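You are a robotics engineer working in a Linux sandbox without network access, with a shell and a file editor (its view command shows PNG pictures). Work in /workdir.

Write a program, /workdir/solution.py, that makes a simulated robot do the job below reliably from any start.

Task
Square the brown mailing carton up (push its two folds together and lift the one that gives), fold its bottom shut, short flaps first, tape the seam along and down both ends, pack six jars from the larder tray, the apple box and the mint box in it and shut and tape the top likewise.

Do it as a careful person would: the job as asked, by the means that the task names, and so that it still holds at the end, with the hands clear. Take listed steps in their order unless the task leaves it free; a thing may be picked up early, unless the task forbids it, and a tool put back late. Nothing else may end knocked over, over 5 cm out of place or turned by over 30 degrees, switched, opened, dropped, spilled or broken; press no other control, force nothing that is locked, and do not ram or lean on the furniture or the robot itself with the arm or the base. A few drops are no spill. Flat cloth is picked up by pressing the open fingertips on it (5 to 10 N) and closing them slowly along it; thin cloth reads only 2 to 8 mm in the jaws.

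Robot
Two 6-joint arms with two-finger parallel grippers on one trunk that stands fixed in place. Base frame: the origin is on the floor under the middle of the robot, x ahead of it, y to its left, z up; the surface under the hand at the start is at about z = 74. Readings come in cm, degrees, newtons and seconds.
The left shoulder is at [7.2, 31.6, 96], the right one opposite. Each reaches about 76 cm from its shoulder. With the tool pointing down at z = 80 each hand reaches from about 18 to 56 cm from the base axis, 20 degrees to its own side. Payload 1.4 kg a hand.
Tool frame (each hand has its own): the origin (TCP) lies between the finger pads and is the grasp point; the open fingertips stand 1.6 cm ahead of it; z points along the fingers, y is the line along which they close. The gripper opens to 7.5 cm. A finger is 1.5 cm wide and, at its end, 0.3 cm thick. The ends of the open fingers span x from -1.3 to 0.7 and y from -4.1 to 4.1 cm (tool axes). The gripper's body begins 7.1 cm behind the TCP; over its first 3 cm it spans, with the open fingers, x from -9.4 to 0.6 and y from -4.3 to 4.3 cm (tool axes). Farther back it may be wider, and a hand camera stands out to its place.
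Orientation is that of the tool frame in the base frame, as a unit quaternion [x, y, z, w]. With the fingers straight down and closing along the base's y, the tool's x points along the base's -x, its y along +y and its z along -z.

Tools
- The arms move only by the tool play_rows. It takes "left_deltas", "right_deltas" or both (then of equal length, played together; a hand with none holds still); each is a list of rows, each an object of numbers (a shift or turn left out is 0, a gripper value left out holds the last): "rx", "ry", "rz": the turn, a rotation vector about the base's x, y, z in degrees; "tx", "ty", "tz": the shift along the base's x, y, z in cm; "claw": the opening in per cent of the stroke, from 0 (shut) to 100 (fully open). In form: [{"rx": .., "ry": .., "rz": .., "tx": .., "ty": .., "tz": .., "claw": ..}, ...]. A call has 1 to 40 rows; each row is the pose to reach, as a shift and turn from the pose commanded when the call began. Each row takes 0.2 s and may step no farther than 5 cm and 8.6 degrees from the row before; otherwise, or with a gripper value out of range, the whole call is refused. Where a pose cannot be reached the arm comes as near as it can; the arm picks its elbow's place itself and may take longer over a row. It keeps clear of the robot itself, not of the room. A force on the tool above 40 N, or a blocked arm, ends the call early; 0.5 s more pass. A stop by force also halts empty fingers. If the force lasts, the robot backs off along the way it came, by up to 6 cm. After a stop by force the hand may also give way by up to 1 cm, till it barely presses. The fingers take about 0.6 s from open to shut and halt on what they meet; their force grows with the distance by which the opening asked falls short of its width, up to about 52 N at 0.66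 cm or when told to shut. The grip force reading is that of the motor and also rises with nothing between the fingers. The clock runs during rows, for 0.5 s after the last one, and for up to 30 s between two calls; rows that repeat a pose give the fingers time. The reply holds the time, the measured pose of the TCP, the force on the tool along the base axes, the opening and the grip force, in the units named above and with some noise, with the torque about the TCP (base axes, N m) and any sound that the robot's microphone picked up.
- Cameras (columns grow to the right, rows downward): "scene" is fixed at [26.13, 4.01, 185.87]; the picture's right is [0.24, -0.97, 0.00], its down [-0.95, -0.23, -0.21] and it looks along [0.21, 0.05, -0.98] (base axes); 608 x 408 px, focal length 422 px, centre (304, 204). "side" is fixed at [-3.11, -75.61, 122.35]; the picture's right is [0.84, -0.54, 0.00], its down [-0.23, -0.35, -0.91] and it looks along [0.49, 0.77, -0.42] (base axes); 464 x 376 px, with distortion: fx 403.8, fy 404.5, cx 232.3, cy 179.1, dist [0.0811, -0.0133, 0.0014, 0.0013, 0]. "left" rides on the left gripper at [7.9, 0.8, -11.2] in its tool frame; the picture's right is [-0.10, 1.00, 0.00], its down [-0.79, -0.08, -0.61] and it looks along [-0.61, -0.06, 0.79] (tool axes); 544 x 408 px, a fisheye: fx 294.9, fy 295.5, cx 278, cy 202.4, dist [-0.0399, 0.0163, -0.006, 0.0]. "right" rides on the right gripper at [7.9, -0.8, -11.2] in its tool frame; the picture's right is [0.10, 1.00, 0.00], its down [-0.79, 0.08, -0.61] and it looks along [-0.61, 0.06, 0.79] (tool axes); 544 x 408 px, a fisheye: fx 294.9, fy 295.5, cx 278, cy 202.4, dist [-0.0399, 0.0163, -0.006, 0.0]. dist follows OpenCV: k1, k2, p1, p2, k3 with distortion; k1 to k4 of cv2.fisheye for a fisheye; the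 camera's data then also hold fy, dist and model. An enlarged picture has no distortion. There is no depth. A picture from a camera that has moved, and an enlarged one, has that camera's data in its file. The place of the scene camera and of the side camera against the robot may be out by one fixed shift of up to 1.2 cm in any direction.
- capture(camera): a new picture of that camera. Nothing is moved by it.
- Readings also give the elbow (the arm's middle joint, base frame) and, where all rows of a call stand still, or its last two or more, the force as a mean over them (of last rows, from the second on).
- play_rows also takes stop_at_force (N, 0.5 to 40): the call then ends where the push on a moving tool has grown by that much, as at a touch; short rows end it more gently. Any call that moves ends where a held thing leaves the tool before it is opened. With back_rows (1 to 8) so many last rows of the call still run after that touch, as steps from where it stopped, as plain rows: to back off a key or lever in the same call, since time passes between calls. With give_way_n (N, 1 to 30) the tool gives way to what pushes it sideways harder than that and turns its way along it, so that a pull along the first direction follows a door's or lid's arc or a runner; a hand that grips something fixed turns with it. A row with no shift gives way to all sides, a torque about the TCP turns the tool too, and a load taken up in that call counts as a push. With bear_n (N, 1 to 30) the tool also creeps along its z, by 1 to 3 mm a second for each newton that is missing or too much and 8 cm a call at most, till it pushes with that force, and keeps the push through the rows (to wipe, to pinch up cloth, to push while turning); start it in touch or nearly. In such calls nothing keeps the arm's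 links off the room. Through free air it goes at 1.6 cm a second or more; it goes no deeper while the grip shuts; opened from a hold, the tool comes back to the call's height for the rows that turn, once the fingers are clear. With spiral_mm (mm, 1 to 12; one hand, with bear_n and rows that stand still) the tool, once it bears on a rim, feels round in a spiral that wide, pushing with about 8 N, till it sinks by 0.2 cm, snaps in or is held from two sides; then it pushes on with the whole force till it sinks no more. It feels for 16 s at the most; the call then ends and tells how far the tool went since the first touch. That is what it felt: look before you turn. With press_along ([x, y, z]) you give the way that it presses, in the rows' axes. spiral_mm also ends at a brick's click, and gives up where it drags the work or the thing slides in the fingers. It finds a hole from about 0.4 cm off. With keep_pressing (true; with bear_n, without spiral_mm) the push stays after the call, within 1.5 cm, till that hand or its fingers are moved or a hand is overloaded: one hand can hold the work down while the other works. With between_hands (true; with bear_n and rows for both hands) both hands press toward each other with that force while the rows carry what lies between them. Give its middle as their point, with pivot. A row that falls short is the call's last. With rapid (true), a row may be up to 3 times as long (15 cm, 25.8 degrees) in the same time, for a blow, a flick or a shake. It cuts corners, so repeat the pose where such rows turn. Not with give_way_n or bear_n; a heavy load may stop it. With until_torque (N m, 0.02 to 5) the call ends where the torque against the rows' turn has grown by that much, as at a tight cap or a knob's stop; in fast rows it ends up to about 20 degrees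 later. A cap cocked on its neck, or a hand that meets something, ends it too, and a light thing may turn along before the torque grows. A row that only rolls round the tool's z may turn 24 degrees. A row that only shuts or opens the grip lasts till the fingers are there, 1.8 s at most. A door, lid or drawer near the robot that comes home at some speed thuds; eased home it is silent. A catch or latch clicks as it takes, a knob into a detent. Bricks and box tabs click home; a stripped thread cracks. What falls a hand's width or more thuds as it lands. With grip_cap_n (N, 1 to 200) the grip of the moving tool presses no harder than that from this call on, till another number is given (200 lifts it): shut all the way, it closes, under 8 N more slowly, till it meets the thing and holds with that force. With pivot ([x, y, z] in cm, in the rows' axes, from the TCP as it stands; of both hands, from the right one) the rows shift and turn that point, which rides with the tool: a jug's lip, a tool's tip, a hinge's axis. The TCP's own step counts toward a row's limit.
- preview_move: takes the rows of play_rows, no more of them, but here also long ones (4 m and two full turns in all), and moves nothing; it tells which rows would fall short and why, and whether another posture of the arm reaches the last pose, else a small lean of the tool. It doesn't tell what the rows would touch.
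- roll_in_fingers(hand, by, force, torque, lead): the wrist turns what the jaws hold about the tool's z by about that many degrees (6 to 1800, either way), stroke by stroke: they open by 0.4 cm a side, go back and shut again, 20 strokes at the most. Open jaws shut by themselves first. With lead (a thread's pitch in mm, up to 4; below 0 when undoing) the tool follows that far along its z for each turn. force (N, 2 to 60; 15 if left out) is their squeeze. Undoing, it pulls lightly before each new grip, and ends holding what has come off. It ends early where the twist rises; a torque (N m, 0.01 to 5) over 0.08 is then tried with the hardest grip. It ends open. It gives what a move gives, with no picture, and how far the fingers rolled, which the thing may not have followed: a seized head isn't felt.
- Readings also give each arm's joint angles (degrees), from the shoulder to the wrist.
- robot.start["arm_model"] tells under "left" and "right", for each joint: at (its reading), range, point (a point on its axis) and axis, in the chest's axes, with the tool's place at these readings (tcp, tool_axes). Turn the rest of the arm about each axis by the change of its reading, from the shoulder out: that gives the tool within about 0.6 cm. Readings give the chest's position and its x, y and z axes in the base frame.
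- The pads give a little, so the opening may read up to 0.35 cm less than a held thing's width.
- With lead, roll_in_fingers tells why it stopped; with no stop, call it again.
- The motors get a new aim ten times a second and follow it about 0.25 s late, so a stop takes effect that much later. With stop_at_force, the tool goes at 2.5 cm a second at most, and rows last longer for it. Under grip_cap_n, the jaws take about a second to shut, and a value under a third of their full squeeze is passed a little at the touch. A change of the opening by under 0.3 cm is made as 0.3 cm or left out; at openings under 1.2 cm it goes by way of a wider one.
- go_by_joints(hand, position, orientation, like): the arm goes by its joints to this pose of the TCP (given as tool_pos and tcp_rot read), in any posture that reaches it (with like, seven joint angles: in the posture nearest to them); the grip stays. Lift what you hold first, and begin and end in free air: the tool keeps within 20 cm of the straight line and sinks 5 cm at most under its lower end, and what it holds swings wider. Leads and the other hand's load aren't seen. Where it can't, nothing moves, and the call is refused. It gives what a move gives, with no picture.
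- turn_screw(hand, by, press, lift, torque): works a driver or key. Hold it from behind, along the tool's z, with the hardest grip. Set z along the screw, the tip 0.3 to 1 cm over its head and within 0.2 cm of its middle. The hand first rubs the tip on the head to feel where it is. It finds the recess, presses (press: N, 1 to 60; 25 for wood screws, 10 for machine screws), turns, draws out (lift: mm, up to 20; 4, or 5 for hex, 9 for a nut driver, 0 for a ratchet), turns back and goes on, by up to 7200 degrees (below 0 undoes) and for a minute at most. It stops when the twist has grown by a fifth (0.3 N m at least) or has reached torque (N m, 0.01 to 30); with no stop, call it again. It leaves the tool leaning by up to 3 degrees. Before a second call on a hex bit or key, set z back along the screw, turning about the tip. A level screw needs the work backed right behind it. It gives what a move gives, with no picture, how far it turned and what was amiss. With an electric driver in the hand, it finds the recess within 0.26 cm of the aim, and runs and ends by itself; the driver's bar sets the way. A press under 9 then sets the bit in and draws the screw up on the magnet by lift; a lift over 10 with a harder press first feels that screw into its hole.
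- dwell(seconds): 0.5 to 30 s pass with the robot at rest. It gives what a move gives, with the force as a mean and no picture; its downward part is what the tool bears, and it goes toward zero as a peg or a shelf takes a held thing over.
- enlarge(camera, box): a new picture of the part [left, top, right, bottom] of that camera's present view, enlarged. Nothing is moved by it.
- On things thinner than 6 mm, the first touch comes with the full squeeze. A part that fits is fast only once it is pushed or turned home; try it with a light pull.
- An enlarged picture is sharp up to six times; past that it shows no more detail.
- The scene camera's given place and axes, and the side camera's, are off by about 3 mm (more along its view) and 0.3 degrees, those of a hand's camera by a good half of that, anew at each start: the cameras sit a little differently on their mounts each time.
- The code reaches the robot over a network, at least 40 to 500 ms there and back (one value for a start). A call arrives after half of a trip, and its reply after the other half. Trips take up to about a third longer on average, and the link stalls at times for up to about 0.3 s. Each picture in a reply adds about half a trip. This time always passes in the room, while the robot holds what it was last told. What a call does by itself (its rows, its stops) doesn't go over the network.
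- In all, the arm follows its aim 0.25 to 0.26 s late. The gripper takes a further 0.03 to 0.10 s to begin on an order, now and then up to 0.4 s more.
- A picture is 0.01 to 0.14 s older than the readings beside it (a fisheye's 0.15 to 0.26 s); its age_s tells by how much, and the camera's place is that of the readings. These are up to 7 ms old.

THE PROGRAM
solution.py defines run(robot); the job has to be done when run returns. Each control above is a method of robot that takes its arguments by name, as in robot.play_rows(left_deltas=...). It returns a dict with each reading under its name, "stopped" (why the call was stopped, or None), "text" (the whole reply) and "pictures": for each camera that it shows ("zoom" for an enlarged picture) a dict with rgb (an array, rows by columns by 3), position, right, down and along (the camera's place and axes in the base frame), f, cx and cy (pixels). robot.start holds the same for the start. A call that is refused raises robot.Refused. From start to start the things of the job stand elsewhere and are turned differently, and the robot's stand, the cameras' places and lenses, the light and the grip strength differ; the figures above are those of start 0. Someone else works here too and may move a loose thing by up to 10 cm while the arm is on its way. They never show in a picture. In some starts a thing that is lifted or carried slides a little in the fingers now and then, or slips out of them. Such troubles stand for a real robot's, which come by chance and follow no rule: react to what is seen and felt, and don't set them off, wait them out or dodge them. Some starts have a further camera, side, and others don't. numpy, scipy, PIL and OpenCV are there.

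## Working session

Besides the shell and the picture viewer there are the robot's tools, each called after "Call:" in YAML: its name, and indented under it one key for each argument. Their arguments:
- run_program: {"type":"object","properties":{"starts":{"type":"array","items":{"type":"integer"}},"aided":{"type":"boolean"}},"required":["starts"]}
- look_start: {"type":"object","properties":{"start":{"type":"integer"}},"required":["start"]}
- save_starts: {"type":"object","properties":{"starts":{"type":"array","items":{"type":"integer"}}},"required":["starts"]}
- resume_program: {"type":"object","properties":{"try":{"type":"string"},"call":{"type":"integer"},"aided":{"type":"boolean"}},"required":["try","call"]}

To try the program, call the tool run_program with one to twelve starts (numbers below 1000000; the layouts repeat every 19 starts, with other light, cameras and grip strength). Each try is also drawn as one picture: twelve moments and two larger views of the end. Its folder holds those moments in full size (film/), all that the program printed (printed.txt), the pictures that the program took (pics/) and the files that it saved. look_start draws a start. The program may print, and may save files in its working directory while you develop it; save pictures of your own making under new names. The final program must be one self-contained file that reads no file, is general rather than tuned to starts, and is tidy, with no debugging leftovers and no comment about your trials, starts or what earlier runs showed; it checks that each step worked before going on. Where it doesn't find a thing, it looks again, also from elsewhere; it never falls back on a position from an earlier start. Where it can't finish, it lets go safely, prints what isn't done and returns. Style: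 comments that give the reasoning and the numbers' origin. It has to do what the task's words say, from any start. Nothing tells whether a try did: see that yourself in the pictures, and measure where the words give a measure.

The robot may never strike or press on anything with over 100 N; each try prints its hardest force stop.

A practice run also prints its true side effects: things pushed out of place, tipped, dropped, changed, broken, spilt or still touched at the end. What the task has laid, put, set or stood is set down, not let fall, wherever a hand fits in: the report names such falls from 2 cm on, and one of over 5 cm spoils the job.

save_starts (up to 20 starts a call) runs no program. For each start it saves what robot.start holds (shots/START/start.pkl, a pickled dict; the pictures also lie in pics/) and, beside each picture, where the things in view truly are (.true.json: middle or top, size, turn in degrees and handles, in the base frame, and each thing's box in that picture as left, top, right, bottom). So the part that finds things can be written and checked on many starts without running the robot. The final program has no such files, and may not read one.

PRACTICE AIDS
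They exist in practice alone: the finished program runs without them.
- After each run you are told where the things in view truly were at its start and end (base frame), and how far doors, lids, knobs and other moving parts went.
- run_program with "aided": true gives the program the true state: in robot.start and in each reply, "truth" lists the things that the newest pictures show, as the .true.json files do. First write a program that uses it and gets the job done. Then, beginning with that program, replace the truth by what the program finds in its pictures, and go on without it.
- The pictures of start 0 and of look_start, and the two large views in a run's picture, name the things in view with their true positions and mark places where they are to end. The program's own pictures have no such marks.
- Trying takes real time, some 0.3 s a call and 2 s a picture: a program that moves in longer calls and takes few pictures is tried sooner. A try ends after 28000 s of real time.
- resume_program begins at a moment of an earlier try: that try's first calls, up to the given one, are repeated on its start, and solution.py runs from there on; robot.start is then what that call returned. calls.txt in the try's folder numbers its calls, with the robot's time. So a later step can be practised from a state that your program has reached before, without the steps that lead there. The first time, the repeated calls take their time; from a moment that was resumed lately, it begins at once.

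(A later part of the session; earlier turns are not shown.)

Call:
run_program:
  starts: [218,219,220,221,222,223,224,225,226,227,228,229]

```text
start 218: the program ran to its end; ended at 1087 s after 518 calls; force stops 0; side effects: none; picture: runs/084_start218/film.png
truly, at the start (base frame, cm): brown mailing carton middle [52.1, 8.1, 74.2], turned -113.0 degrees; jar middle [59.5, 35.7, 77.7], turned -81.0 degrees; brown mailing carton inside top [48.2, 9.7, 81.8], turned -113.0 degrees; jar middle [67.4, 27.3, 77.7], turned -81.0 degrees; jar middle [67.4, 35.7, 77.7], turned -90.0 degrees; jar middle [51.6, 27.3, 77.7], turned -90.0 degrees; jar middle [51.6, 35.7, 77.7], turned -99.0 degrees; jar middle [59.5, 27.3, 77.7], turned -99.0 degrees; apple box middle [52.4, -44.8, 77.6], turned -84.0 degrees; mint box middle [67.8, -44.9, 77.6], turned -117.0 degrees; brown mailing carton right bottom flap middle [37.3, -5.8, 74.4], turned to -0.0 degrees (shut 90.0, open 0.0); brown mailing carton back bottom flap middle [38.3, -2.4, 75.1], turned to 0.0 degrees (shut 90.0, open 0.0); brown mailing carton back wall middle [46.3, -5.8, 75.1], turned to 178.0 degrees (shut 90.0, open 0.0); brown mailing carton front bottom flap middle [44.1, 11.4, 74.2], turned to 0.0 degrees (shut 90.0, open 0.0); brown mailing carton back top flap middle [54.2, -9.1, 75.1], turned to 0.0 degrees (shut 90.0, open 0.0); brown mailing carton left bottom flap middle [45.8, 14.5, 74.8], turned to 0.0 degrees (shut 90.0, open 0.0)
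truly, at the end (base frame, cm): brown mailing carton middle [48.7, 6.3, 79.0], turned -45.0 degrees; jar middle [37.2, 1.1, 78.0], turned -14.0 degrees; brown mailing carton inside top [43.3, 0.8, 74.8], turned -45.0 degrees; jar middle [37.1, 6.3, 78.0], turned -102.0 degrees; jar middle [43.5, 7.0, 78.0], turned -67.0 degrees; jar middle [42.8, 1.6, 77.6], turned -123.0 degrees; jar middle [47.6, 3.2, 77.8], turned 134.0 degrees; jar middle [41.5, -3.1, 77.6], turned -31.0 degrees; apple box middle [50.7, -2.8, 78.3], turned -41.0 degrees; mint box middle [45.7, -7.1, 78.3], turned -95.0 degrees; brown mailing carton left wall middle [35.5, 8.5, 79.0], turned to 88.4 degrees (shut 90.0, open 0.0); brown mailing carton left top flap middle [38.3, 5.9, 83.4], turned to 90.0 degrees (shut 90.0, open 0.0); larder tray middle [59.5, 31.5, 74.7], turned -90.0 degrees; brown mailing carton back wall middle [38.2, -4.9, 79.0], turned to 91.6 degrees (shut 90.0, open 0.0); brown mailing carton back top flap middle [40.9, -2.2, 83.8], turned to 90.3 degrees (shut 90.0, open 0.0)
truly, parts that move: brown mailing carton right bottom flap turns from 90 (shut) to 0 (open) degrees: -0 at the start, -0 to 109.1 on the way, 89.7 at the end; brown mailing carton back bottom flap turns from 90 (shut) to 0 (open) degrees: 0 at the start, -10.6 to 90.3 on the way, 90 at the end; brown mailing carton back wall turns from 90 (shut) to 0 (open) degrees: 178 at the start, 45 to 178 on the way, 91.6 at the end; brown mailing carton front bottom flap turns from 90 (shut) to 0 (open) degrees: 0 at the start, -1.4 to 90.3 on the way, 90 at the end; brown mailing carton back top flap turns from 90 (shut) to 0 (open) degrees: 0 at the start, -1.3 to 90.3 on the way, 90.3 at the end; brown mailing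 carton left bottom flap turns from 90 (shut) to 0 (open) degrees: 0 at the start, 0 to 103.5 on the way, 89.7 at the end; brown mailing carton left wall turns from 90 (shut) to 0 (open) degrees: 2 at the start, 2 to 135 on the way, 88.4 at the end; brown mailing carton right top flap turns from 90 (shut) to 0 (open) degrees: -0 at the start, -0 to 100.7 on the way, 90 at the end
DONE up to 18

start 219: the program ran to its end; ended at 1141 s after 469 calls; force stops 0; side effects: none; picture: runs/084_start219/film.png
truly, at the start (base frame, cm): brown mailing carton middle [37.1, 5.1, 74.2], turned -98.0 degrees; jar middle [36.6, 27.3, 77.7], turned -90.0 degrees; brown mailing carton inside top [32.9, 5.7, 81.8], turned -98.0 degrees; jar middle [52.4, 35.7, 77.7], turned -90.0 degrees; jar middle [36.6, 35.7, 77.7], turned -99.0 degrees; jar middle [52.4, 27.3, 77.7], turned -81.0 degrees; jar middle [44.5, 35.7, 77.7], turned -81.0 degrees; jar middle [44.5, 27.3, 77.7], turned -99.0 degrees; apple box middle [38.1, -44.0, 77.6], turned -94.0 degrees; mint box middle [54.6, -44.8, 77.6], turned -81.0 degrees; brown mailing carton back bottom flap middle [26.4, -8.5, 75.1], turned to 0.0 degrees (shut 90.0, open 0.0); brown mailing carton right bottom flap middle [26.3, -12.0, 74.4], turned to -0.0 degrees (shut 90.0, open 0.0); brown mailing carton back wall middle [34.9, -9.7, 75.1], turned to 178.0 degrees (shut 90.0, open 0.0); brown mailing carton right wall middle [34.4, -13.2, 74.4], turned to 2.0 degrees (shut 90.0, open 0.0); brown mailing carton front bottom flap middle [28.5, 6.4, 74.2], turned to 0.0 degrees (shut 90.0, open 0.0); brown mailing carton left bottom flap middle [29.4, 9.8, 74.8], turned to 0.0 degrees (shut 90.0, open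 0.0)
truly, at the end (base frame, cm): brown mailing carton middle [46.6, 3.4, 79.0], turned -50.0 degrees; jar middle [34.4, -0.9, 78.0], turned -40.0 degrees; brown mailing carton inside top [40.7, -1.5, 74.8], turned -50.0 degrees; jar middle [34.7, 4.4, 78.0], turned -161.0 degrees; jar middle [41.1, 4.8, 78.0], turned -175.0 degrees; jar middle [40.4, -0.8, 77.6], turned -144.0 degrees; jar middle [45.3, 0.3, 77.8], turned -160.0 degrees; jar middle [38.2, -5.3, 77.8], turned 12.0 degrees; apple box middle [47.7, -5.4, 78.3], turned -46.0 degrees; mint box middle [42.3, -9.4, 78.3], turned -101.0 degrees; larder tray middle [44.5, 31.5, 74.7], turned -90.0 degrees; red tape gun middle [47.8, -27.4, 76.9], turned -11.0 degrees; brown mailing carton back wall middle [34.9, -6.5, 79.0], turned to 90.4 degrees (shut 90.0, open 0.0); brown mailing carton back top flap middle [37.8, -4.1, 83.8], turned to 90.3 degrees (shut 90.0, open 0.0); brown mailing carton right top flap middle [45.5, -7.2, 83.4], turned to 90.0 degrees (shut 90.0, open 0.0); brown mailing carton right wall middle [47.9, -10.1, 79.0], turned to 89.6 degrees (shut 90.0, open 0.0)
truly, parts that move: brown mailing carton back bottom flap turns from 90 (shut) to 0 (open) degrees: 0 at the start, -12.9 to 90.3 on the way, 90 at the end; brown mailing carton right bottom flap turns from 90 (shut) to 0 (open) degrees: -0 at the start, -0 to 105.6 on the way, 89.7 at the end; brown mailing carton back wall turns from 90 (shut) to 0 (open) degrees: 178 at the start, 45 to 178 on the way, 90.4 at the end; brown mailing carton right wall turns from 90 (shut) to 0 (open) degrees: 2 at the start, 2 to 135 on the way, 89.6 at the end; brown mailing carton front bottom flap turns from 90 (shut) to 0 (open)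 degrees: 0 at the start, -0.2 to 90.3 on the way, 90 at the end; brown mailing carton left bottom flap turns from 90 (shut) to 0 (open) degrees: 0 at the start, 0 to 102.3 on the way, 89.7 at the end; brown mailing carton back top flap turns from 90 (shut) to 0 (open) degrees: 0 at the start, -1.3 to 90.3 on the way, 90.3 at the end; brown mailing carton right top flap turns from 90 (shut) to 0 (open) degrees: -0 at the start, -0 to 100.7 on the way, 90 at the end
DONE up to 18

start 220: the program ran to its end; ended at 973 s after 478 calls; force stops 0; side effects: none; picture: runs/084_start220/film.png
truly, at the start (base frame, cm): brown mailing carton middle [38.7, 4.3, 74.2], turned -87.0 degrees; jar middle [52.4, 22.3, 77.7], turned -81.0 degrees; brown mailing carton inside top [34.5, 4.1, 81.8], turned -87.0 degrees; jar middle [36.6, 22.3, 77.7], turned -90.0 degrees; jar middle [52.4, 30.7, 77.7], turned -90.0 degrees; jar middle [44.5, 30.7, 77.7], turned -81.0 degrees; jar middle [36.6, 30.7, 77.7], turned -99.0 degrees; jar middle [44.5, 22.3, 77.7], turned -99.0 degrees; apple box middle [40.7, -49.7, 77.6], turned -75.0 degrees; mint box middle [50.8, -50.4, 77.6], turned -96.0 degrees; brown mailing carton back bottom flap middle [30.8, -11.1, 75.1], turned to 0.0 degrees (shut 90.0, open 0.0); brown mailing carton right bottom flap middle [31.4, -14.6, 74.4], turned to -0.0 degrees (shut 90.0, open 0.0); brown mailing carton back wall middle [39.5, -10.7, 75.1], turned to 178.0 degrees (shut 90.0, open 0.0); brown mailing carton right wall middle [39.6, -14.2, 74.4], turned to 2.0 degrees (shut 90.0, open 0.0); brown mailing carton back top flap middle [48.1, -10.2, 75.1], turned to 0.0 degrees (shut 90.0, open 0.0); brown mailing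 carton front bottom flap middle [30.0, 3.8, 74.2], turned to 0.0 degrees (shut 90.0, open 0.0)
truly, at the end (base frame, cm): brown mailing carton middle [45.0, 5.6, 79.0], turned -41.0 degrees; jar middle [34.0, -0.9, 78.0], turned -35.0 degrees; brown mailing carton inside top [40.0, -0.2, 74.8], turned -41.0 degrees; jar middle [33.5, 4.7, 78.0], turned -150.0 degrees; jar middle [39.8, 5.8, 78.0], turned -139.0 degrees; jar middle [39.7, 0.4, 77.6], turned -134.0 degrees; jar middle [44.4, 2.1, 77.9], turned 74.0 degrees; jar middle [38.3, -4.5, 77.8], turned 39.0 degrees; apple box middle [47.5, -3.2, 78.3], turned 143.0 degrees; mint box middle [42.9, -7.8, 78.3], turned -92.0 degrees; red tape gun middle [46.0, -33.6, 76.9], turned -7.0 degrees; larder tray middle [44.5, 26.5, 74.7], turned -90.0 degrees; brown mailing carton left wall middle [31.6, 7.1, 79.0], turned to 88.9 degrees (shut 90.0, open 0.0); brown mailing carton left top flap middle [34.5, 4.6, 83.4], turned to 90.0 degrees (shut 90.0, open 0.0); brown mailing carton back wall middle [35.1, -6.2, 79.0], turned to 91.1 degrees (shut 90.0, open 0.0); brown mailing carton back top flap middle [37.6, -3.3, 83.8], turned to 90.3 degrees (shut 90.0, open 0.0)
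truly, parts that move: brown mailing carton back bottom flap turns from 90 (shut) to 0 (open) degrees: 0 at the start, -11.4 to 90.3 on the way, 90 at the end; brown mailing carton right bottom flap turns from 90 (shut) to 0 (open) degrees: -0 at the start, -0 to 107.4 on the way, 89.7 at the end; brown mailing carton back wall turns from 90 (shut) to 0 (open) degrees: 178 at the start, 45 to 178 on the way, 91.1 at the end; brown mailing carton right wall turns from 90 (shut) to 0 (open) degrees: 2 at the start, 2 to 135 on the way, 88.9 at the end; brown mailing carton back top flap turns from 90 (shut) to 0 (open) degrees: 0 at the start, -1.4 to 90.3 on the way, 90.3 at the end; brown mailing carton front bottom flap turns from 90 (shut) to 0 (open) degrees: 0 at the start, -0.1 to 90.3 on the way, 90 at the end; brown mailing carton right top flap turns from 90 (shut) to 0 (open) degrees: -0 at the start, -0 to 100.7 on the way, 90 at the end; brown mailing carton left top flap turns from 90 (shut) to 0 (open) degrees: 0 at the start, 0 to 98.4 on the way, 90 at the end
DONE up to 18

start 221: the program ran to its end; ended at 1021 s after 459 calls; force stops 0; side effects: none; picture: runs/084_start221/film.png
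truly, at the start (base frame, cm): brown mailing carton middle [39.3, 5.3, 74.2], turned -110.0 degrees; jar middle [52.4, 40.7, 77.7], turned -90.0 degrees; brown mailing carton inside top [35.3, 6.7, 81.9], turned -110.0 degrees; jar middle [44.5, 32.3, 77.7], turned -99.0 degrees; jar middle [44.5, 40.7, 77.7], turned -81.0 degrees; jar middle [52.4, 32.3, 77.7], turned -81.0 degrees; jar middle [36.6, 40.7, 77.7], turned -99.0 degrees; jar middle [36.6, 32.3, 77.7], turned -90.0 degrees; apple box middle [38.8, -41.8, 77.6], turned -91.0 degrees; mint box middle [50.1, -40.0, 77.6], turned -107.0 degrees; red tape gun middle [48.2, -21.0, 76.9], turned 3.0 degrees; brown mailing carton right wall middle [33.0, -12.2, 74.4], turned to 2.0 degrees (shut 90.0, open 0.0); brown mailing carton back top flap middle [42.3, -11.8, 75.1], turned to 0.4 degrees (shut 90.0, open 0.0); brown mailing carton right bottom flap middle [25.3, -9.4, 74.4], turned to -0.0 degrees (shut 90.0, open 0.0); brown mailing carton back wall middle [34.2, -8.9, 75.1], turned to 178.0 degrees (shut 90.0, open 0.0); larder tray middle [44.5, 36.5, 74.7], turned -90.0 degrees
truly, at the end (base frame, cm): brown mailing carton middle [46.0, 2.3, 79.0], turned -51.0 degrees; jar middle [33.6, -1.7, 78.0], turned -39.0 degrees; brown mailing carton inside top [40.0, -2.5, 74.8], turned -51.0 degrees; jar middle [34.2, 3.7, 78.0], turned -159.0 degrees; jar middle [40.7, 3.7, 78.0], turned 166.0 degrees; jar middle [39.4, -1.5, 77.6], turned -131.0 degrees; jar middle [44.4, -0.9, 77.8], turned -175.0 degrees; jar middle [37.4, -6.1, 77.8], turned -6.0 degrees; apple box middle [46.7, -6.7, 78.3], turned -48.0 degrees; mint box middle [41.5, -10.6, 78.3], turned -102.0 degrees; larder tray middle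 [44.5, 36.5, 74.7], turned -90.0 degrees; red tape gun middle [47.6, -20.9, 76.9], turned 3.0 degrees; brown mailing carton left wall middle [33.0, 6.2, 79.0], turned to 90.1 degrees (shut 90.0, open 0.0); brown mailing carton back wall middle [34.0, -7.3, 79.0], turned to 89.9 degrees (shut 90.0, open 0.0); brown mailing carton right top flap middle [44.6, -8.2, 83.4], turned to 90.0 degrees (shut 90.0, open 0.0); brown mailing carton back top flap middle [37.0, -4.9, 83.8], turned to 90.3 degrees (shut 90.0, open 0.0)
truly, parts that move: brown mailing carton right wall turns from 90 (shut) to 0 (open) degrees: 2 at the start, 2 to 135 on the way, 90.1 at the end; brown mailing carton back top flap turns from 90 (shut) to 0 (open) degrees: 0.4 at the start, -1.4 to 90.3 on the way, 90.3 at the end; brown mailing carton right bottom flap turns from 90 (shut) to 0 (open) degrees: -0 at the start, -0 to 108.5 on the way, 89.7 at the end; brown mailing carton back wall turns from 90 (shut) to 0 (open) degrees: 178 at the start, 45 to 178 on the way, 89.9 at the end; brown mailing carton left bottom flap turns from 90 (shut) to 0 (open) degrees: 0 at the start, 0 to 103.7 on the way, 89.7 at the end; brown mailing carton left wall turns from 90 (shut) to 0 (open) degrees: 2 at the start, 2 to 101.4 on the way, 90.1 at the end; brown mailing carton left top flap turns from 90 (shut) to 0 (open) degrees: 0 at the start, -0.5 to 96.9 on the way, 90 at the end; brown mailing carton front top flap turns from 90 (shut) to 0 (open) degrees: 0 at the start, -10.9 to 90.3 on the way, 90.3 at the end
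DONE up to 18

start 222: the program ran to its end; ended at 595 s after 307 calls; force stops 0; side effects: none; picture: runs/084_start222/film.png
truly, at the start (base frame, cm): brown mailing carton middle [43.8, 6.1, 74.2], turned -67.0 degrees; jar middle [49.5, 32.3, 77.7], turned -99.0 degrees; brown mailing carton inside top [39.9, 4.4, 81.9], turned -67.0 degrees; jar middle [41.6, 32.3, 77.7], turned -90.0 degrees; jar middle [57.4, 32.3, 77.7], turned -81.0 degrees; jar middle [41.6, 40.7, 77.7], turned -99.0 degrees; jar middle [57.4, 40.7, 77.7], turned -90.0 degrees; jar middle [49.5, 40.7, 77.7], turned -81.0 degrees; apple box middle [44.9, -39.4, 77.6], turned -81.0 degrees; mint box middle [57.8, -40.6, 77.6], turned -71.0 degrees; brown mailing carton front bottom flap middle [35.8, 2.7, 74.2], turned to 0.0 degrees (shut 90.0, open 0.0); brown mailing carton left bottom flap middle [34.8, 6.1, 74.8], turned to 0.0 degrees (shut 90.0, open 0.0); brown mailing carton back bottom flap middle [41.7, -11.1, 75.1], turned to 0.3 degrees (shut 90.0, open 0.0); brown mailing carton right bottom flap middle [43.4, -14.1, 74.4], turned to -0.0 degrees (shut 90.0, open 0.0); brown mailing carton left wall middle [42.4, 9.3, 74.8], turned to 2.0 degrees (shut 90.0, open 0.0); brown mailing carton back wall middle [49.6, -7.7, 75.1], turned to 178.0 degrees (shut 90.0, open 0.0)
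truly, at the end (base frame, cm): brown mailing carton middle [36.6, 3.2, 86.4], turned -42.0 degrees; jar middle [49.5, 32.3, 77.7], turned -99.0 degrees; brown mailing carton inside top [41.7, 9.0, 90.6], turned -42.0 degrees; jar middle [41.6, 32.3, 77.7], turned -90.0 degrees; jar middle [57.4, 32.3, 77.7], turned -81.0 degrees; jar middle [41.6, 40.7, 77.7], turned -99.0 degrees; jar middle [57.4, 40.7, 77.7], turned -90.0 degrees; jar middle [49.5, 40.7, 77.7], turned -81.0 degrees; apple box middle [42.2, -40.3, 77.6], turned -59.0 degrees; mint box middle [46.5, -46.4, 75.7], turned -93.0 degrees; brown mailing carton left wall middle [33.6, 16.3, 86.4], turned to 87.9 degrees (shut 90.0, open 0.0); brown mailing carton left bottom flap middle [36.3, 13.6, 90.9], turned to 88.6 degrees (shut 90.0, open 0.0); brown mailing carton left top flap middle [33.6, 16.2, 78.2], turned to 1.1 degrees (shut 90.0, open 0.0); larder tray middle [49.5, 36.5, 74.7], turned -90.0 degrees; brown mailing carton back bottom flap middle [45.3, 12.2, 93.7], turned to 50.2 degrees (shut 90.0, open 0.0); brown mailing carton back wall middle [47.2, 14.4, 86.4], turned to 92.1 degrees (shut 90.0, open 0.0)
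truly, parts that move: brown mailing carton front bottom flap turns from 90 (shut) to 0 (open) degrees: 0 at the start, -1.4 to 90.3 on the way, 52.3 at the end; brown mailing carton left bottom flap turns from 90 (shut) to 0 (open) degrees: 0 at the start, 0 to 107 on the way, 88.6 at the end; brown mailing carton back bottom flap turns from 90 (shut) to 0 (open) degrees: 0.3 at the start, -12.9 to 90.3 on the way, 50.2 at the end; brown mailing carton right bottom flap turns from 90 (shut) to 0 (open) degrees: -0 at the start, -0 to 109.7 on the way, 88.6 at the end; brown mailing carton left wall turns from 90 (shut) to 0 (open) degrees: 2 at the start, 2 to 135 on the way, 87.9 at the end; brown mailing carton back wall turns from 90 (shut) to 0 (open) degrees: 178 at the start, 45 to 178 on the way, 92.1 at the end; brown mailing carton left top flap turns from 90 (shut) to 0 (open) degrees: 0 at the start, 0 to 2.1 on the way, 1.1 at the end; brown mailing carton right wall turns from 90 (shut) to 0 (open) degrees: 2 at the start, 2 to 89.5 on the way, 87.9 at the end
FAILED 6 tape the bottom cannot find the tape gun

start 223: the program ran to its end; ended at 954 s after 474 calls; force stops 0; side effects: none; picture: runs/084_start223/film.png
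truly, at the start (base frame, cm): jar middle [49.5, 45.7, 77.7], turned -81.0 degrees; brown mailing carton inside top [43.8, 17.5, 81.8], turned -90.0 degrees; jar middle [41.6, 37.3, 77.7], turned -90.0 degrees; jar middle [49.5, 37.3, 77.7], turned -99.0 degrees; jar middle [57.4, 45.7, 77.7], turned -90.0 degrees; jar middle [57.4, 37.3, 77.7], turned -81.0 degrees; jar middle [41.6, 45.7, 77.7], turned -99.0 degrees; apple box middle [45.5, -33.0, 77.6], turned -90.0 degrees; mint box middle [56.5, -33.0, 77.6], turned -90.0 degrees; brown mailing carton back bottom flap middle [39.4, 2.5, 75.1], turned to 0.0 degrees (shut 90.0, open 0.0); brown mailing carton right bottom flap middle [39.8, -1.0, 74.4], turned to -0.0 degrees (shut 90.0, open 0.0); brown mailing carton front bottom flap middle [39.4, 17.5, 74.2], turned to 0.0 degrees (shut 90.0, open 0.0); brown mailing carton back wall middle [48.1, 2.5, 75.1], turned to 178.0 degrees (shut 90.0, open 0.0); brown mailing carton right wall middle [48.0, -1.0, 74.4], turned to 2.0 degrees (shut 90.0, open 0.0); brown mailing carton left bottom flap middle [39.8, 21.0, 74.8], turned to 0.0 degrees (shut 90.0, open 0.0); brown mailing carton left wall middle [48.1, 21.0, 74.8], turned to 2.0 degrees (shut 90.0, open 0.0)
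truly, at the end (base frame, cm): brown mailing carton middle [47.2, 1.8, 79.0], turned -54.0 degrees; jar middle [34.9, -1.5, 78.0], turned -45.0 degrees; brown mailing carton inside top [41.0, -2.7, 74.8], turned -54.0 degrees; jar middle [35.5, 3.4, 78.0], turned -164.0 degrees; jar middle [41.9, 3.4, 78.0], turned -121.0 degrees; jar middle [40.4, -2.1, 77.6], turned -123.0 degrees; jar middle [45.4, -1.7, 77.8], turned -121.0 degrees; jar middle [38.2, -6.5, 77.6], turned 176.0 degrees; apple box middle [47.9, -7.4, 78.3], turned -50.0 degrees; mint box middle [42.4, -10.7, 78.3], turned -105.0 degrees; larder tray middle [49.5, 41.5, 74.7], turned -90.0 degrees; brown mailing carton back wall middle [35.1, -7.7, 79.0], turned to 92.1 degrees (shut 90.0, open 0.0); brown mailing carton right top flap middle [45.4, -8.9, 83.4], turned to 90.0 degrees (shut 90.0, open 0.0); brown mailing carton back top flap middle [38.2, -5.4, 83.8], turned to 90.3 degrees (shut 90.0, open 0.0); brown mailing carton right wall middle [47.8, -11.9, 79.0], turned to 87.9 degrees (shut 90.0, open 0.0); red tape gun middle [51.6, -18.6, 76.9], turned -1.0 degrees
truly, parts that move: brown mailing carton back bottom flap turns from 90 (shut) to 0 (open) degrees: 0 at the start, -12.2 to 90.3 on the way, 90 at the end; brown mailing carton right bottom flap turns from 90 (shut) to 0 (open) degrees: -0 at the start, -0 to 109.9 on the way, 89.7 at the end; brown mailing carton front bottom flap turns from 90 (shut) to 0 (open) degrees: 0 at the start, -0.7 to 90.3 on the way, 90 at the end; brown mailing carton back wall turns from 90 (shut) to 0 (open) degrees: 178 at the start, 45 to 178 on the way, 92.1 at the end; brown mailing carton right wall turns from 90 (shut) to 0 (open) degrees: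 2 at the start, 2 to 135 on the way, 87.9 at the end; brown mailing carton left bottom flap turns from 90 (shut) to 0 (open) degrees: 0 at the start, 0 to 107.7 on the way, 89.7 at the end; brown mailing carton left wall turns from 90 (shut) to 0 (open) degrees: 2 at the start, 2 to 102.8 on the way, 87.9 at the end; brown mailing carton left top flap turns from 90 (shut) to 0 (open) degrees: 0 at the start, -0.5 to 99.8 on the way, 90 at the end
DONE up to 18

start 224: the program ran to its end; ended at 1392 s after 685 calls; force stops 1, the hardest at 40 N; side effects: none; picture: runs/084_start224/film.png
truly, at the start (base frame, cm): brown mailing carton middle [43.5, 17.1, 74.2], turned -88.0 degrees; jar middle [49.5, 37.3, 77.7], turned -99.0 degrees; brown mailing carton inside top [39.2, 17.0, 81.8], turned -88.0 degrees; jar middle [57.4, 45.7, 77.7], turned -90.0 degrees; jar middle [41.6, 37.3, 77.7], turned -90.0 degrees; jar middle [49.5, 45.7, 77.7], turned -81.0 degrees; jar middle [41.6, 45.7, 77.7], turned -99.0 degrees; jar middle [57.4, 37.3, 77.7], turned -81.0 degrees; apple box middle [47.4, -34.6, 77.6], turned -64.0 degrees; mint box middle [56.5, -35.3, 77.6], turned -87.0 degrees; brown mailing carton back bottom flap middle [35.2, 1.9, 75.1], turned to 0.0 degrees (shut 90.0, open 0.0); brown mailing carton right bottom flap middle [35.7, -1.6, 74.4], turned to -0.0 degrees (shut 90.0, open 0.0); brown mailing carton left bottom flap middle [35.1, 20.4, 74.8], turned to 0.0 degrees (shut 90.0, open 0.0); brown mailing carton back wall middle [43.9, 2.2, 75.1], turned to 178.0 degrees (shut 90.0, open 0.0); brown mailing carton right wall middle [44.0, -1.4, 74.4], turned to 2.0 degrees (shut 90.0, open 0.0); brown mailing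 carton front bottom flap middle [34.8, 16.9, 74.2], turned to 0.0 degrees (shut 90.0, open 0.0)
truly, at the end (base frame, cm): brown mailing carton middle [39.6, 38.1, 81.5], turned -12.0 degrees; jar middle [36.8, 26.1, 78.0], turned -46.0 degrees; brown mailing carton inside top [38.2, 31.4, 76.0], turned -12.0 degrees; jar middle [31.9, 27.2, 78.4], turned -168.0 degrees; jar middle [31.7, 32.2, 78.4], turned -83.0 degrees; jar middle [38.3, 30.8, 78.8], turned -89.0 degrees; jar middle [40.9, 34.9, 79.8], turned 157.0 degrees; jar middle [42.3, 25.0, 78.4], turned -27.0 degrees; apple box middle [46.5, 31.0, 79.8], turned -17.0 degrees; mint box middle [46.7, 25.1, 78.9], turned -99.0 degrees; brown mailing carton left top flap middle [31.0, 31.6, 84.6], turned to 89.9 degrees (shut 90.0, open 0.0); brown mailing carton front top flap middle [38.7, 33.7, 85.6], turned to 90.2 degrees (shut 90.0, open 0.0); brown mailing carton left wall middle [27.4, 33.0, 80.2], turned to 87.4 degrees (shut 90.0, open 0.0); brown mailing carton back top flap middle [37.7, 26.1, 84.3], turned to 90.2 degrees (shut 90.0, open 0.0); brown mailing carton left bottom flap middle [31.3, 33.1, 75.8], turned to 89.7 degrees (shut 90.0, open 0.0); brown mailing carton front bottom flap middle [39.0, 35.3, 76.1], turned to 90.0 degrees (shut 90.0, open 0.0)
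truly, parts that move: brown mailing carton back bottom flap turns from 90 (shut) to 0 (open) degrees: 0 at the start, -10 to 90.3 on the way, 90 at the end; brown mailing carton right bottom flap turns from 90 (shut) to 0 (open) degrees: -0 at the start, -0 to 107.5 on the way, 89.7 at the end; brown mailing carton left bottom flap turns from 90 (shut) to 0 (open) degrees: 0 at the start, 0 to 102.3 on the way, 89.7 at the end; brown mailing carton back wall turns from 90 (shut) to 0 (open) degrees: 178 at the start, 45 to 178 on the way, 92.6 at the end; brown mailing carton right wall turns from 90 (shut) to 0 (open) degrees: 2 at the start, 2 to 135 on the way, 87.4 at the end; brown mailing carton front bottom flap turns from 90 (shut) to 0 (open) degrees: 0 at the start, -1.4 to 90.3 on the way, 90 at the end; brown mailing carton left wall turns from 90 (shut) to 0 (open) degrees: 2 at the start, 2 to 103.1 on the way, 87.4 at the end; brown mailing carton left top flap turns from 90 (shut) to 0 (open) degrees: 0 at the start, 0 to 100.6 on the way, 89.9 at the end
FAILED 17 tape the top the second long flap does not shut

start 225: the program ran to its end; ended at 538 s after 251 calls; force stops 0; side effects: none; picture: runs/084_start225/film.png
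truly, at the start (base frame, cm): brown mailing carton middle [40.5, 8.6, 74.2], turned -95.0 degrees; jar middle [36.6, 32.3, 77.7], turned -90.0 degrees; brown mailing carton inside top [36.3, 8.9, 81.8], turned -95.0 degrees; jar middle [44.5, 40.7, 77.7], turned -81.0 degrees; jar middle [52.4, 40.7, 77.7], turned -90.0 degrees; jar middle [44.5, 32.3, 77.7], turned -99.0 degrees; jar middle [52.4, 32.3, 77.7], turned -81.0 degrees; jar middle [36.6, 40.7, 77.7], turned -99.0 degrees; apple box middle [42.1, -37.8, 77.6], turned -76.0 degrees; mint box middle [49.2, -38.5, 77.6], turned -74.0 degrees; brown mailing carton back bottom flap middle [30.7, -5.7, 75.1], turned to 0.0 degrees (shut 90.0, open 0.0); brown mailing carton back wall middle [39.3, -6.4, 75.1], turned to 178.0 degrees (shut 90.0, open 0.0); brown mailing carton front bottom flap middle [31.9, 9.3, 74.2], turned to 0.0 degrees (shut 90.0, open 0.0); brown mailing carton left bottom flap middle [32.5, 12.7, 74.8], turned to 0.0 degrees (shut 90.0, open 0.0); brown mailing carton back top flap middle [47.9, -7.1, 75.1], turned to 0.0 degrees (shut 90.0, open 0.0); brown mailing carton left wall middle [40.8, 12.1, 74.8], turned to 2.0 degrees (shut 90.0, open 0.0)
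truly, at the end (base frame, cm): brown mailing carton middle [38.8, 10.0, 86.4], turned -59.0 degrees; jar middle [36.6, 32.3, 77.7], turned -90.0 degrees; brown mailing carton inside top [45.4, 13.9, 90.6], turned -59.0 degrees; jar middle [44.5, 40.7, 77.7], turned -81.0 degrees; jar middle [52.4, 40.7, 77.7], turned -90.0 degrees; jar middle [44.5, 32.3, 77.7], turned -99.0 degrees; jar middle [52.4, 32.3, 77.7], turned -81.0 degrees; jar middle [36.6, 40.7, 77.7], turned -99.0 degrees; apple box middle [42.1, -37.8, 77.6], turned -76.0 degrees; mint box middle [49.2, -38.5, 77.6], turned -74.0 degrees; red tape gun middle [28.6, -37.0, 76.9], turned 49.0 degrees; brown mailing carton left wall middle [39.7, 23.6, 86.4], turned to 89.9 degrees (shut 90.0, open 0.0); brown mailing carton left bottom flap middle [41.7, 20.3, 90.8], turned to 90.0 degrees (shut 90.0, open 0.0); brown mailing carton left top flap middle [39.8, 23.5, 78.2], turned to 1.3 degrees (shut 90.0, open 0.0); larder tray middle [44.5, 36.5, 74.7], turned -90.0 degrees; brown mailing carton front bottom flap middle [42.1, 12.0, 91.2], turned to 90.3 degrees (shut 90.0, open 0.0)
truly, parts that move: brown mailing carton back bottom flap turns from 90 (shut) to 0 (open) degrees: 0 at the start, -12.7 to 90.3 on the way, 90.3 at the end; brown mailing carton back wall turns from 90 (shut) to 0 (open) degrees: 178 at the start, 45 to 178 on the way, 90.1 at the end; brown mailing carton front bottom flap turns from 90 (shut) to 0 (open) degrees: 0 at the start, -1.4 to 90.3 on the way, 90.3 at the end; brown mailing carton left bottom flap turns from 90 (shut) to 0 (open) degrees: 0 at the start, 0 to 103.4 on the way, 90 at the end; brown mailing carton back top flap turns from 90 (shut) to 0 (open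) degrees: 0 at the start, 0 to 1.5 on the way, 1.5 at the end; brown mailing carton left wall turns from 90 (shut) to 0 (open) degrees: 2 at the start, 2 to 102 on the way, 89.9 at the end; brown mailing carton left top flap turns from 90 (shut) to 0 (open) degrees: 0 at the start, 0 to 1.4 on the way, 1.3 at the end; brown mailing carton right wall turns from 90 (shut) to 0 (open) degrees: 2 at the start, 2 to 135 on the way, 88.3 at the end
FAILED crash TypeError("can't multiply sequence by non-int of type 'numpy.bool'")

start 226: the program ran to its end; ended at 1265 s after 607 calls; force stops 1, the hardest at 40 N; side effects: none; picture: runs/084_start226/film.png
truly, at the start (base frame, cm): brown mailing carton middle [41.9, 4.4, 74.2], turned -64.0 degrees; jar middle [49.5, 27.3, 77.7], turned -99.0 degrees; brown mailing carton inside top [38.1, 2.5, 81.8], turned -64.0 degrees; jar middle [41.6, 35.7, 77.7], turned -99.0 degrees; jar middle [49.5, 35.7, 77.7], turned -81.0 degrees; jar middle [57.4, 35.7, 77.7], turned -90.0 degrees; jar middle [57.4, 27.3, 77.7], turned -81.0 degrees; jar middle [41.6, 27.3, 77.7], turned -90.0 degrees; apple box middle [46.9, -43.6, 77.6], turned -105.0 degrees; mint box middle [56.9, -42.1, 77.6], turned -77.0 degrees; brown mailing carton front bottom flap middle [34.2, 0.5, 74.2], turned to 0.0 degrees (shut 90.0, open 0.0); brown mailing carton left bottom flap middle [33.0, 3.9, 74.8], turned to 0.0 degrees (shut 90.0, open 0.0); brown mailing carton back bottom flap middle [40.8, -12.9, 75.1], turned to 0.0 degrees (shut 90.0, open 0.0); brown mailing carton left wall middle [40.4, 7.5, 74.8], turned to 2.0 degrees (shut 90.0, open 0.0); brown mailing carton right bottom flap middle [42.7, -15.9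, 74.4], turned to -0.0 degrees (shut 90.0, open 0.0); brown mailing carton back wall middle [48.6, -9.1, 75.1], turned to 178.0 degrees (shut 90.0, open 0.0)
truly, at the end (base frame, cm): brown mailing carton middle [50.9, 7.8, 79.0], turned -78.0 degrees; jar middle [38.1, 9.2, 78.0], turned -77.0 degrees; brown mailing carton inside top [43.4, 6.2, 74.8], turned -78.0 degrees; jar middle [41.2, 13.4, 78.0], turned -178.0 degrees; jar middle [46.6, 10.7, 78.0], turned -130.0 degrees; jar middle [43.1, 6.4, 77.6], turned -171.0 degrees; jar middle [48.0, 5.0, 77.9], turned -153.0 degrees; jar middle [39.0, 3.4, 77.8], turned 40.0 degrees; apple box middle [47.7, -1.2, 78.3], turned -74.0 degrees; mint box middle [41.4, -2.0, 78.3], turned -129.0 degrees; brown mailing carton left wall middle [41.1, 16.8, 79.0], turned to 87.4 degrees (shut 90.0, open 0.0); larder tray middle [49.5, 31.5, 74.7], turned -90.0 degrees; brown mailing carton left top flap middle [42.1, 13.1, 83.4], turned to 90.0 degrees (shut 90.0, open 0.0); red tape gun middle [53.2, -28.6, 76.9], turned -9.0 degrees; brown mailing carton left bottom flap middle [42.1, 13.1, 74.5], turned to 89.7 degrees (shut 90.0, open 0.0); brown mailing carton back top flap middle [39.8, 4.8, 83.8], turned to 90.3 degrees (shut 90.0, open 0.0)
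truly, parts that move: brown mailing carton front bottom flap turns from 90 (shut) to 0 (open) degrees: 0 at the start, -1.1 to 90.3 on the way, 90 at the end; brown mailing carton left bottom flap turns from 90 (shut) to 0 (open) degrees: 0 at the start, 0 to 108.7 on the way, 89.7 at the end; brown mailing carton back bottom flap turns from 90 (shut) to 0 (open) degrees: 0 at the start, -10.4 to 90.4 on the way, 90 at the end; brown mailing carton left wall turns from 90 (shut) to 0 (open) degrees: 2 at the start, 2 to 135 on the way, 87.4 at the end; brown mailing carton right bottom flap turns from 90 (shut) to 0 (open) degrees: -0 at the start, -0 to 111.5 on the way, 89.7 at the end; brown mailing carton back wall turns from 90 (shut) to 0 (open) degrees: 178 at the start, 45 to 178 on the way, 92.6 at the end; brown mailing carton right wall turns from 90 (shut) to 0 (open) degrees: 2 at the start, 2 to 135 on the way, 87.4 at the end; brown mailing carton left top flap turns from 90 (shut) to 0 (open) degrees: 0 at the start, 0 to 99.5 on the way, 90 at the end
FAILED 17 tape the top an arm ran into something

start 227: the program ran to its end; ended at 939 s after 462 calls; force stops 0; side effects: none; picture: runs/084_start227/film.png
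truly, at the start (base frame, cm): brown mailing carton middle [39.3, 6.5, 74.2], turned -72.0 degrees; jar middle [36.6, 27.3, 77.7], turned -90.0 degrees; brown mailing carton inside top [35.3, 5.2, 81.8], turned -72.0 degrees; jar middle [36.6, 35.7, 77.7], turned -99.0 degrees; jar middle [52.4, 35.7, 77.7], turned -90.0 degrees; jar middle [44.5, 35.7, 77.7], turned -81.0 degrees; jar middle [44.5, 27.3, 77.7], turned -99.0 degrees; jar middle [52.4, 27.3, 77.7], turned -81.0 degrees; apple box middle [37.7, -44.4, 77.6], turned -100.0 degrees; mint box middle [50.7, -44.4, 77.6], turned -99.0 degrees; brown mailing carton front bottom flap middle [31.1, 3.8, 74.2], turned to 0.0 degrees (shut 90.0, open 0.0); brown mailing carton back bottom flap middle [35.7, -10.5, 75.1], turned to 0.0 degrees (shut 90.0, open 0.0); brown mailing carton left bottom flap middle [30.4, 7.2, 74.8], turned to 0.0 degrees (shut 90.0, open 0.0); brown mailing carton right bottom flap middle [37.2, -13.7, 74.4], turned to -0.0 degrees (shut 90.0, open 0.0); brown mailing carton left wall middle [38.2, 9.8, 74.8], turned to 2.0 degrees (shut 90.0, open 0.0); brown mailing carton back wall middle [43.9, -7.8, 75.1], turned to 178.0 degrees (shut 90.0, open 0.0)
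truly, at the end (base frame, cm): brown mailing carton middle [46.1, 3.1, 79.0], turned -48.0 degrees; jar middle [34.2, -1.8, 78.0], turned -36.0 degrees; brown mailing carton inside top [40.5, -2.0, 74.8], turned -48.0 degrees; jar middle [34.4, 3.3, 78.0], turned -155.0 degrees; jar middle [40.8, 4.1, 78.0], turned 167.0 degrees; jar middle [40.4, -1.3, 77.6], turned -126.0 degrees; jar middle [45.2, -0.1, 77.8], turned -171.0 degrees; jar middle [38.5, -5.9, 77.6], turned 3.0 degrees; apple box middle [47.9, -6.4, 78.3], turned -43.0 degrees; mint box middle [42.7, -10.4, 78.3], turned -98.0 degrees; larder tray middle [44.5, 31.5, 74.7], turned -90.0 degrees; red tape gun middle [46.3, -26.1, 76.9], turned 19.0 degrees; brown mailing carton back wall middle [35.2, -7.7, 79.0], turned to 92.6 degrees (shut 90.0, open 0.0); brown mailing carton back top flap middle [38.0, -5.1, 83.8], turned to 90.3 degrees (shut 90.0, open 0.0); brown mailing carton left wall middle [33.1, 6.0, 79.0], turned to 87.4 degrees (shut 90.0, open 0.0); brown mailing carton right top flap middle [45.5, -7.8, 83.4], turned to 90.0 degrees (shut 90.0, open 0.0)
truly, parts that move: brown mailing carton front bottom flap turns from 90 (shut) to 0 (open) degrees: 0 at the start, -1.4 to 90.3 on the way, 90 at the end; brown mailing carton back bottom flap turns from 90 (shut) to 0 (open) degrees: 0 at the start, -10.9 to 90.3 on the way, 90 at the end; brown mailing carton left bottom flap turns from 90 (shut) to 0 (open) degrees: 0 at the start, 0 to 102.3 on the way, 89.7 at the end; brown mailing carton right bottom flap turns from 90 (shut) to 0 (open) degrees: -0 at the start, -0 to 105.3 on the way, 89.7 at the end; brown mailing carton left wall turns from 90 (shut) to 0 (open) degrees: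 2 at the start, 2 to 95.8 on the way, 87.4 at the end; brown mailing carton back wall turns from 90 (shut) to 0 (open) degrees: 178 at the start, 45 to 178 on the way, 92.6 at the end; brown mailing carton left top flap turns from 90 (shut) to 0 (open) degrees: 0 at the start, -0.6 to 99 on the way, 90 at the end; brown mailing carton right wall turns from 90 (shut) to 0 (open) degrees: 2 at the start, 2 to 135 on the way, 87.4 at the end
DONE up to 18

start 228: the program ran to its end; ended at 986 s after 476 calls; force stops 0; side effects: none; picture: runs/084_start228/film.png
truly, at the start (base frame, cm): brown mailing carton middle [41.0, 13.6, 74.2], turned -87.0 degrees; jar middle [36.6, 40.7, 77.7], turned -99.0 degrees; brown mailing carton inside top [36.8, 13.4, 81.8], turned -87.0 degrees; jar middle [44.5, 32.3, 77.7], turned -99.0 degrees; jar middle [52.4, 40.7, 77.7], turned -90.0 degrees; jar middle [44.5, 40.7, 77.7], turned -81.0 degrees; jar middle [52.4, 32.3, 77.7], turned -81.0 degrees; jar middle [36.6, 32.3, 77.7], turned -90.0 degrees; apple box middle [39.9, -38.1, 77.6], turned -88.0 degrees; mint box middle [54.3, -39.4, 77.6], turned -67.0 degrees; brown mailing carton back bottom flap middle [33.2, -1.8, 75.1], turned to 0.0 degrees (shut 90.0, open 0.0); brown mailing carton right bottom flap middle [33.7, -5.3, 74.4], turned to -0.0 degrees (shut 90.0, open 0.0); brown mailing carton front bottom flap middle [32.4, 13.2, 74.2], turned to 0.0 degrees (shut 90.0, open 0.0); brown mailing carton back wall middle [41.8, -1.3, 75.1], turned to 178.0 degrees (shut 90.0, open 0.0); brown mailing carton right wall middle [42.0, -4.9, 74.4], turned to 2.0 degrees (shut 90.0, open 0.0); brown mailing carton left bottom flap middle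 [32.6, 16.7, 74.8], turned to 0.0 degrees (shut 90.0, open 0.0)
truly, at the end (base frame, cm): brown mailing carton middle [44.6, 2.3, 79.0], turned -50.0 degrees; jar middle [32.8, -2.3, 78.0], turned -41.0 degrees; brown mailing carton inside top [38.7, -2.6, 74.8], turned -50.0 degrees; jar middle [33.4, 2.7, 78.0], turned -159.0 degrees; jar middle [39.6, 2.8, 78.0], turned 166.0 degrees; jar middle [38.5, -2.4, 77.6], turned -130.0 degrees; jar middle [43.4, -1.4, 77.9], turned -161.0 degrees; jar middle [36.3, -6.9, 77.8], turned 12.0 degrees; apple box middle [46.1, -7.2, 78.3], turned -47.0 degrees; mint box middle [40.6, -11.2, 78.3], turned -101.0 degrees; larder tray middle [44.5, 36.5, 74.7], turned -90.0 degrees; red tape gun middle [47.6, -21.6, 76.9], turned 8.0 degrees; brown mailing carton back wall middle [33.2, -8.0, 79.0], turned to 92.6 degrees (shut 90.0, open 0.0); brown mailing carton right top flap middle [43.5, -8.7, 83.4], turned to 90.0 degrees (shut 90.0, open 0.0); brown mailing carton back top flap middle [36.1, -5.6, 83.8], turned to 90.3 degrees (shut 90.0, open 0.0); brown mailing carton right wall middle [46.0, -11.5, 79.0], turned to 87.4 degrees (shut 90.0, open 0.0)
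truly, parts that move: brown mailing carton back bottom flap turns from 90 (shut) to 0 (open) degrees: 0 at the start, -11.3 to 90.3 on the way, 90 at the end; brown mailing carton right bottom flap turns from 90 (shut) to 0 (open) degrees: -0 at the start, -0 to 110.4 on the way, 89.7 at the end; brown mailing carton front bottom flap turns from 90 (shut) to 0 (open) degrees: 0 at the start, -0.5 to 90.3 on the way, 90 at the end; brown mailing carton back wall turns from 90 (shut) to 0 (open) degrees: 178 at the start, 45 to 178 on the way, 92.6 at the end; brown mailing carton right wall turns from 90 (shut) to 0 (open) degrees: 2 at the start, 2 to 135 on the way, 87.4 at the end; brown mailing carton left bottom flap turns from 90 (shut) to 0 (open) degrees: 0 at the start, 0 to 108.5 on the way, 89.7 at the end; brown mailing carton left wall turns from 90 (shut) to 0 (open) degrees: 2 at the start, 2 to 100.7 on the way, 87.4 at the end; brown mailing carton left top flap turns from 90 (shut) to 0 (open) degrees: 0 at the start, 0 to 98.2 on the way, 90 at the end
DONE up to 18

start 229: the program ran to its end; ended at 408 s after 193 calls; force stops 0; side effects: none; picture: runs/084_start229/film.png
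truly, at the start (base frame, cm): brown mailing carton middle [49.0, -10.9, 74.2], turned -113.0 degrees; jar middle [46.6, 17.3, 77.7], turned -90.0 degrees; brown mailing carton inside top [45.1, -9.3, 81.9], turned -113.0 degrees; jar middle [62.4, 17.3, 77.7], turned -81.0 degrees; jar middle [62.4, 25.7, 77.7], turned -90.0 degrees; jar middle [46.6, 25.7, 77.7], turned -99.0 degrees; jar middle [54.5, 25.7, 77.7], turned -81.0 degrees; jar middle [54.5, 17.3, 77.7], turned -99.0 degrees; apple box middle [48.6, -54.3, 77.6], turned -89.0 degrees; mint box middle [64.2, -55.4, 77.6], turned -102.0 degrees; brown mailing carton back bottom flap middle [35.2, -21.4, 75.1], turned to 0.0 degrees (shut 90.0, open 0.0); brown mailing carton front bottom flap middle [41.0, -7.6, 74.2], turned to 0.0 degrees (shut 90.0, open 0.0); brown mailing carton left bottom flap middle [42.7, -4.5, 74.9], turned to 0.0 degrees (shut 90.0, open 0.0); brown mailing carton right bottom flap middle [34.2, -24.8, 74.4], turned to -0.0 degrees (shut 90.0, open 0.0); brown mailing carton back wall middle [43.2, -24.8, 75.1], turned to 178.0 degrees (shut 90.0, open 0.0); brown mailing carton left wall middle [50.3, -7.7, 74.9], turned to 2.0 degrees (shut 90.0, open 0.0)
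truly, at the end (base frame, cm): brown mailing carton middle [43.8, 6.0, 93.6], turned -21.0 degrees; jar middle [46.6, 17.3, 77.7], turned -90.0 degrees; brown mailing carton inside top [46.6, 13.3, 89.6], turned -21.0 degrees; jar middle [62.4, 17.3, 77.7], turned -81.0 degrees; jar middle [62.4, 25.7, 77.7], turned -90.0 degrees; jar middle [46.6, 25.7, 77.7], turned -99.0 degrees; jar middle [54.5, 25.7, 77.7], turned -81.0 degrees; jar middle [54.5, 17.3, 77.7], turned -99.0 degrees; apple box middle [48.6, -54.3, 77.6], turned -89.0 degrees; mint box middle [64.2, -55.4, 77.6], turned -102.0 degrees; brown mailing carton left bottom flap middle [39.8, 16.3, 89.8], turned to 87.0 degrees (shut 90.0, open 0.0); brown mailing carton left wall middle [34.9, 14.1, 87.2], turned to 89.9 degrees (shut 90.0, open 0.0); brown mailing carton back bottom flap middle [48.5, 18.1, 87.4], turned to 50.3 degrees (shut 90.0, open 0.0); brown mailing carton front bottom flap middle [46.5, 13.1, 95.2], turned to 50.7 degrees (shut 90.0, open 0.0); brown mailing carton left top flap middle [32.5, 7.7, 82.6], turned to 1.2 degrees (shut 90.0, open 0.0); brown mailing carton back wall middle [46.9, 14.1, 80.9], turned to 90.1 degrees (shut 90.0, open 0.0)
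truly, parts that move: brown mailing carton back bottom flap turns from 90 (shut) to 0 (open) degrees: 0 at the start, -10.7 to 90.3 on the way, 50.3 at the end; brown mailing carton front bottom flap turns from 90 (shut) to 0 (open) degrees: 0 at the start, -1.1 to 90.3 on the way, 50.7 at the end; brown mailing carton left bottom flap turns from 90 (shut) to 0 (open) degrees: 0 at the start, 0 to 103.9 on the way, 87 at the end; brown mailing carton right bottom flap turns from 90 (shut) to 0 (open) degrees: -0 at the start, -0 to 106.8 on the way, 88.5 at the end; brown mailing carton back wall turns from 90 (shut) to 0 (open) degrees: 178 at the start, 45 to 178 on the way, 90.1 at the end; brown mailing carton left wall turns from 90 (shut) to 0 (open) degrees: 2 at the start, 2 to 135 on the way, 89.9 at the end; brown mailing carton right wall turns from 90 (shut) to 0 (open) degrees: 2 at the start, 2 to 135 on the way, 89.9 at the end; brown mailing carton back top flap turns from 90 (shut) to 0 (open) degrees: 0.3 at the start, 0.3 to 2.3 on the way, 2.3 at the end
FAILED 6 tape the bottom cannot make out the carton
```

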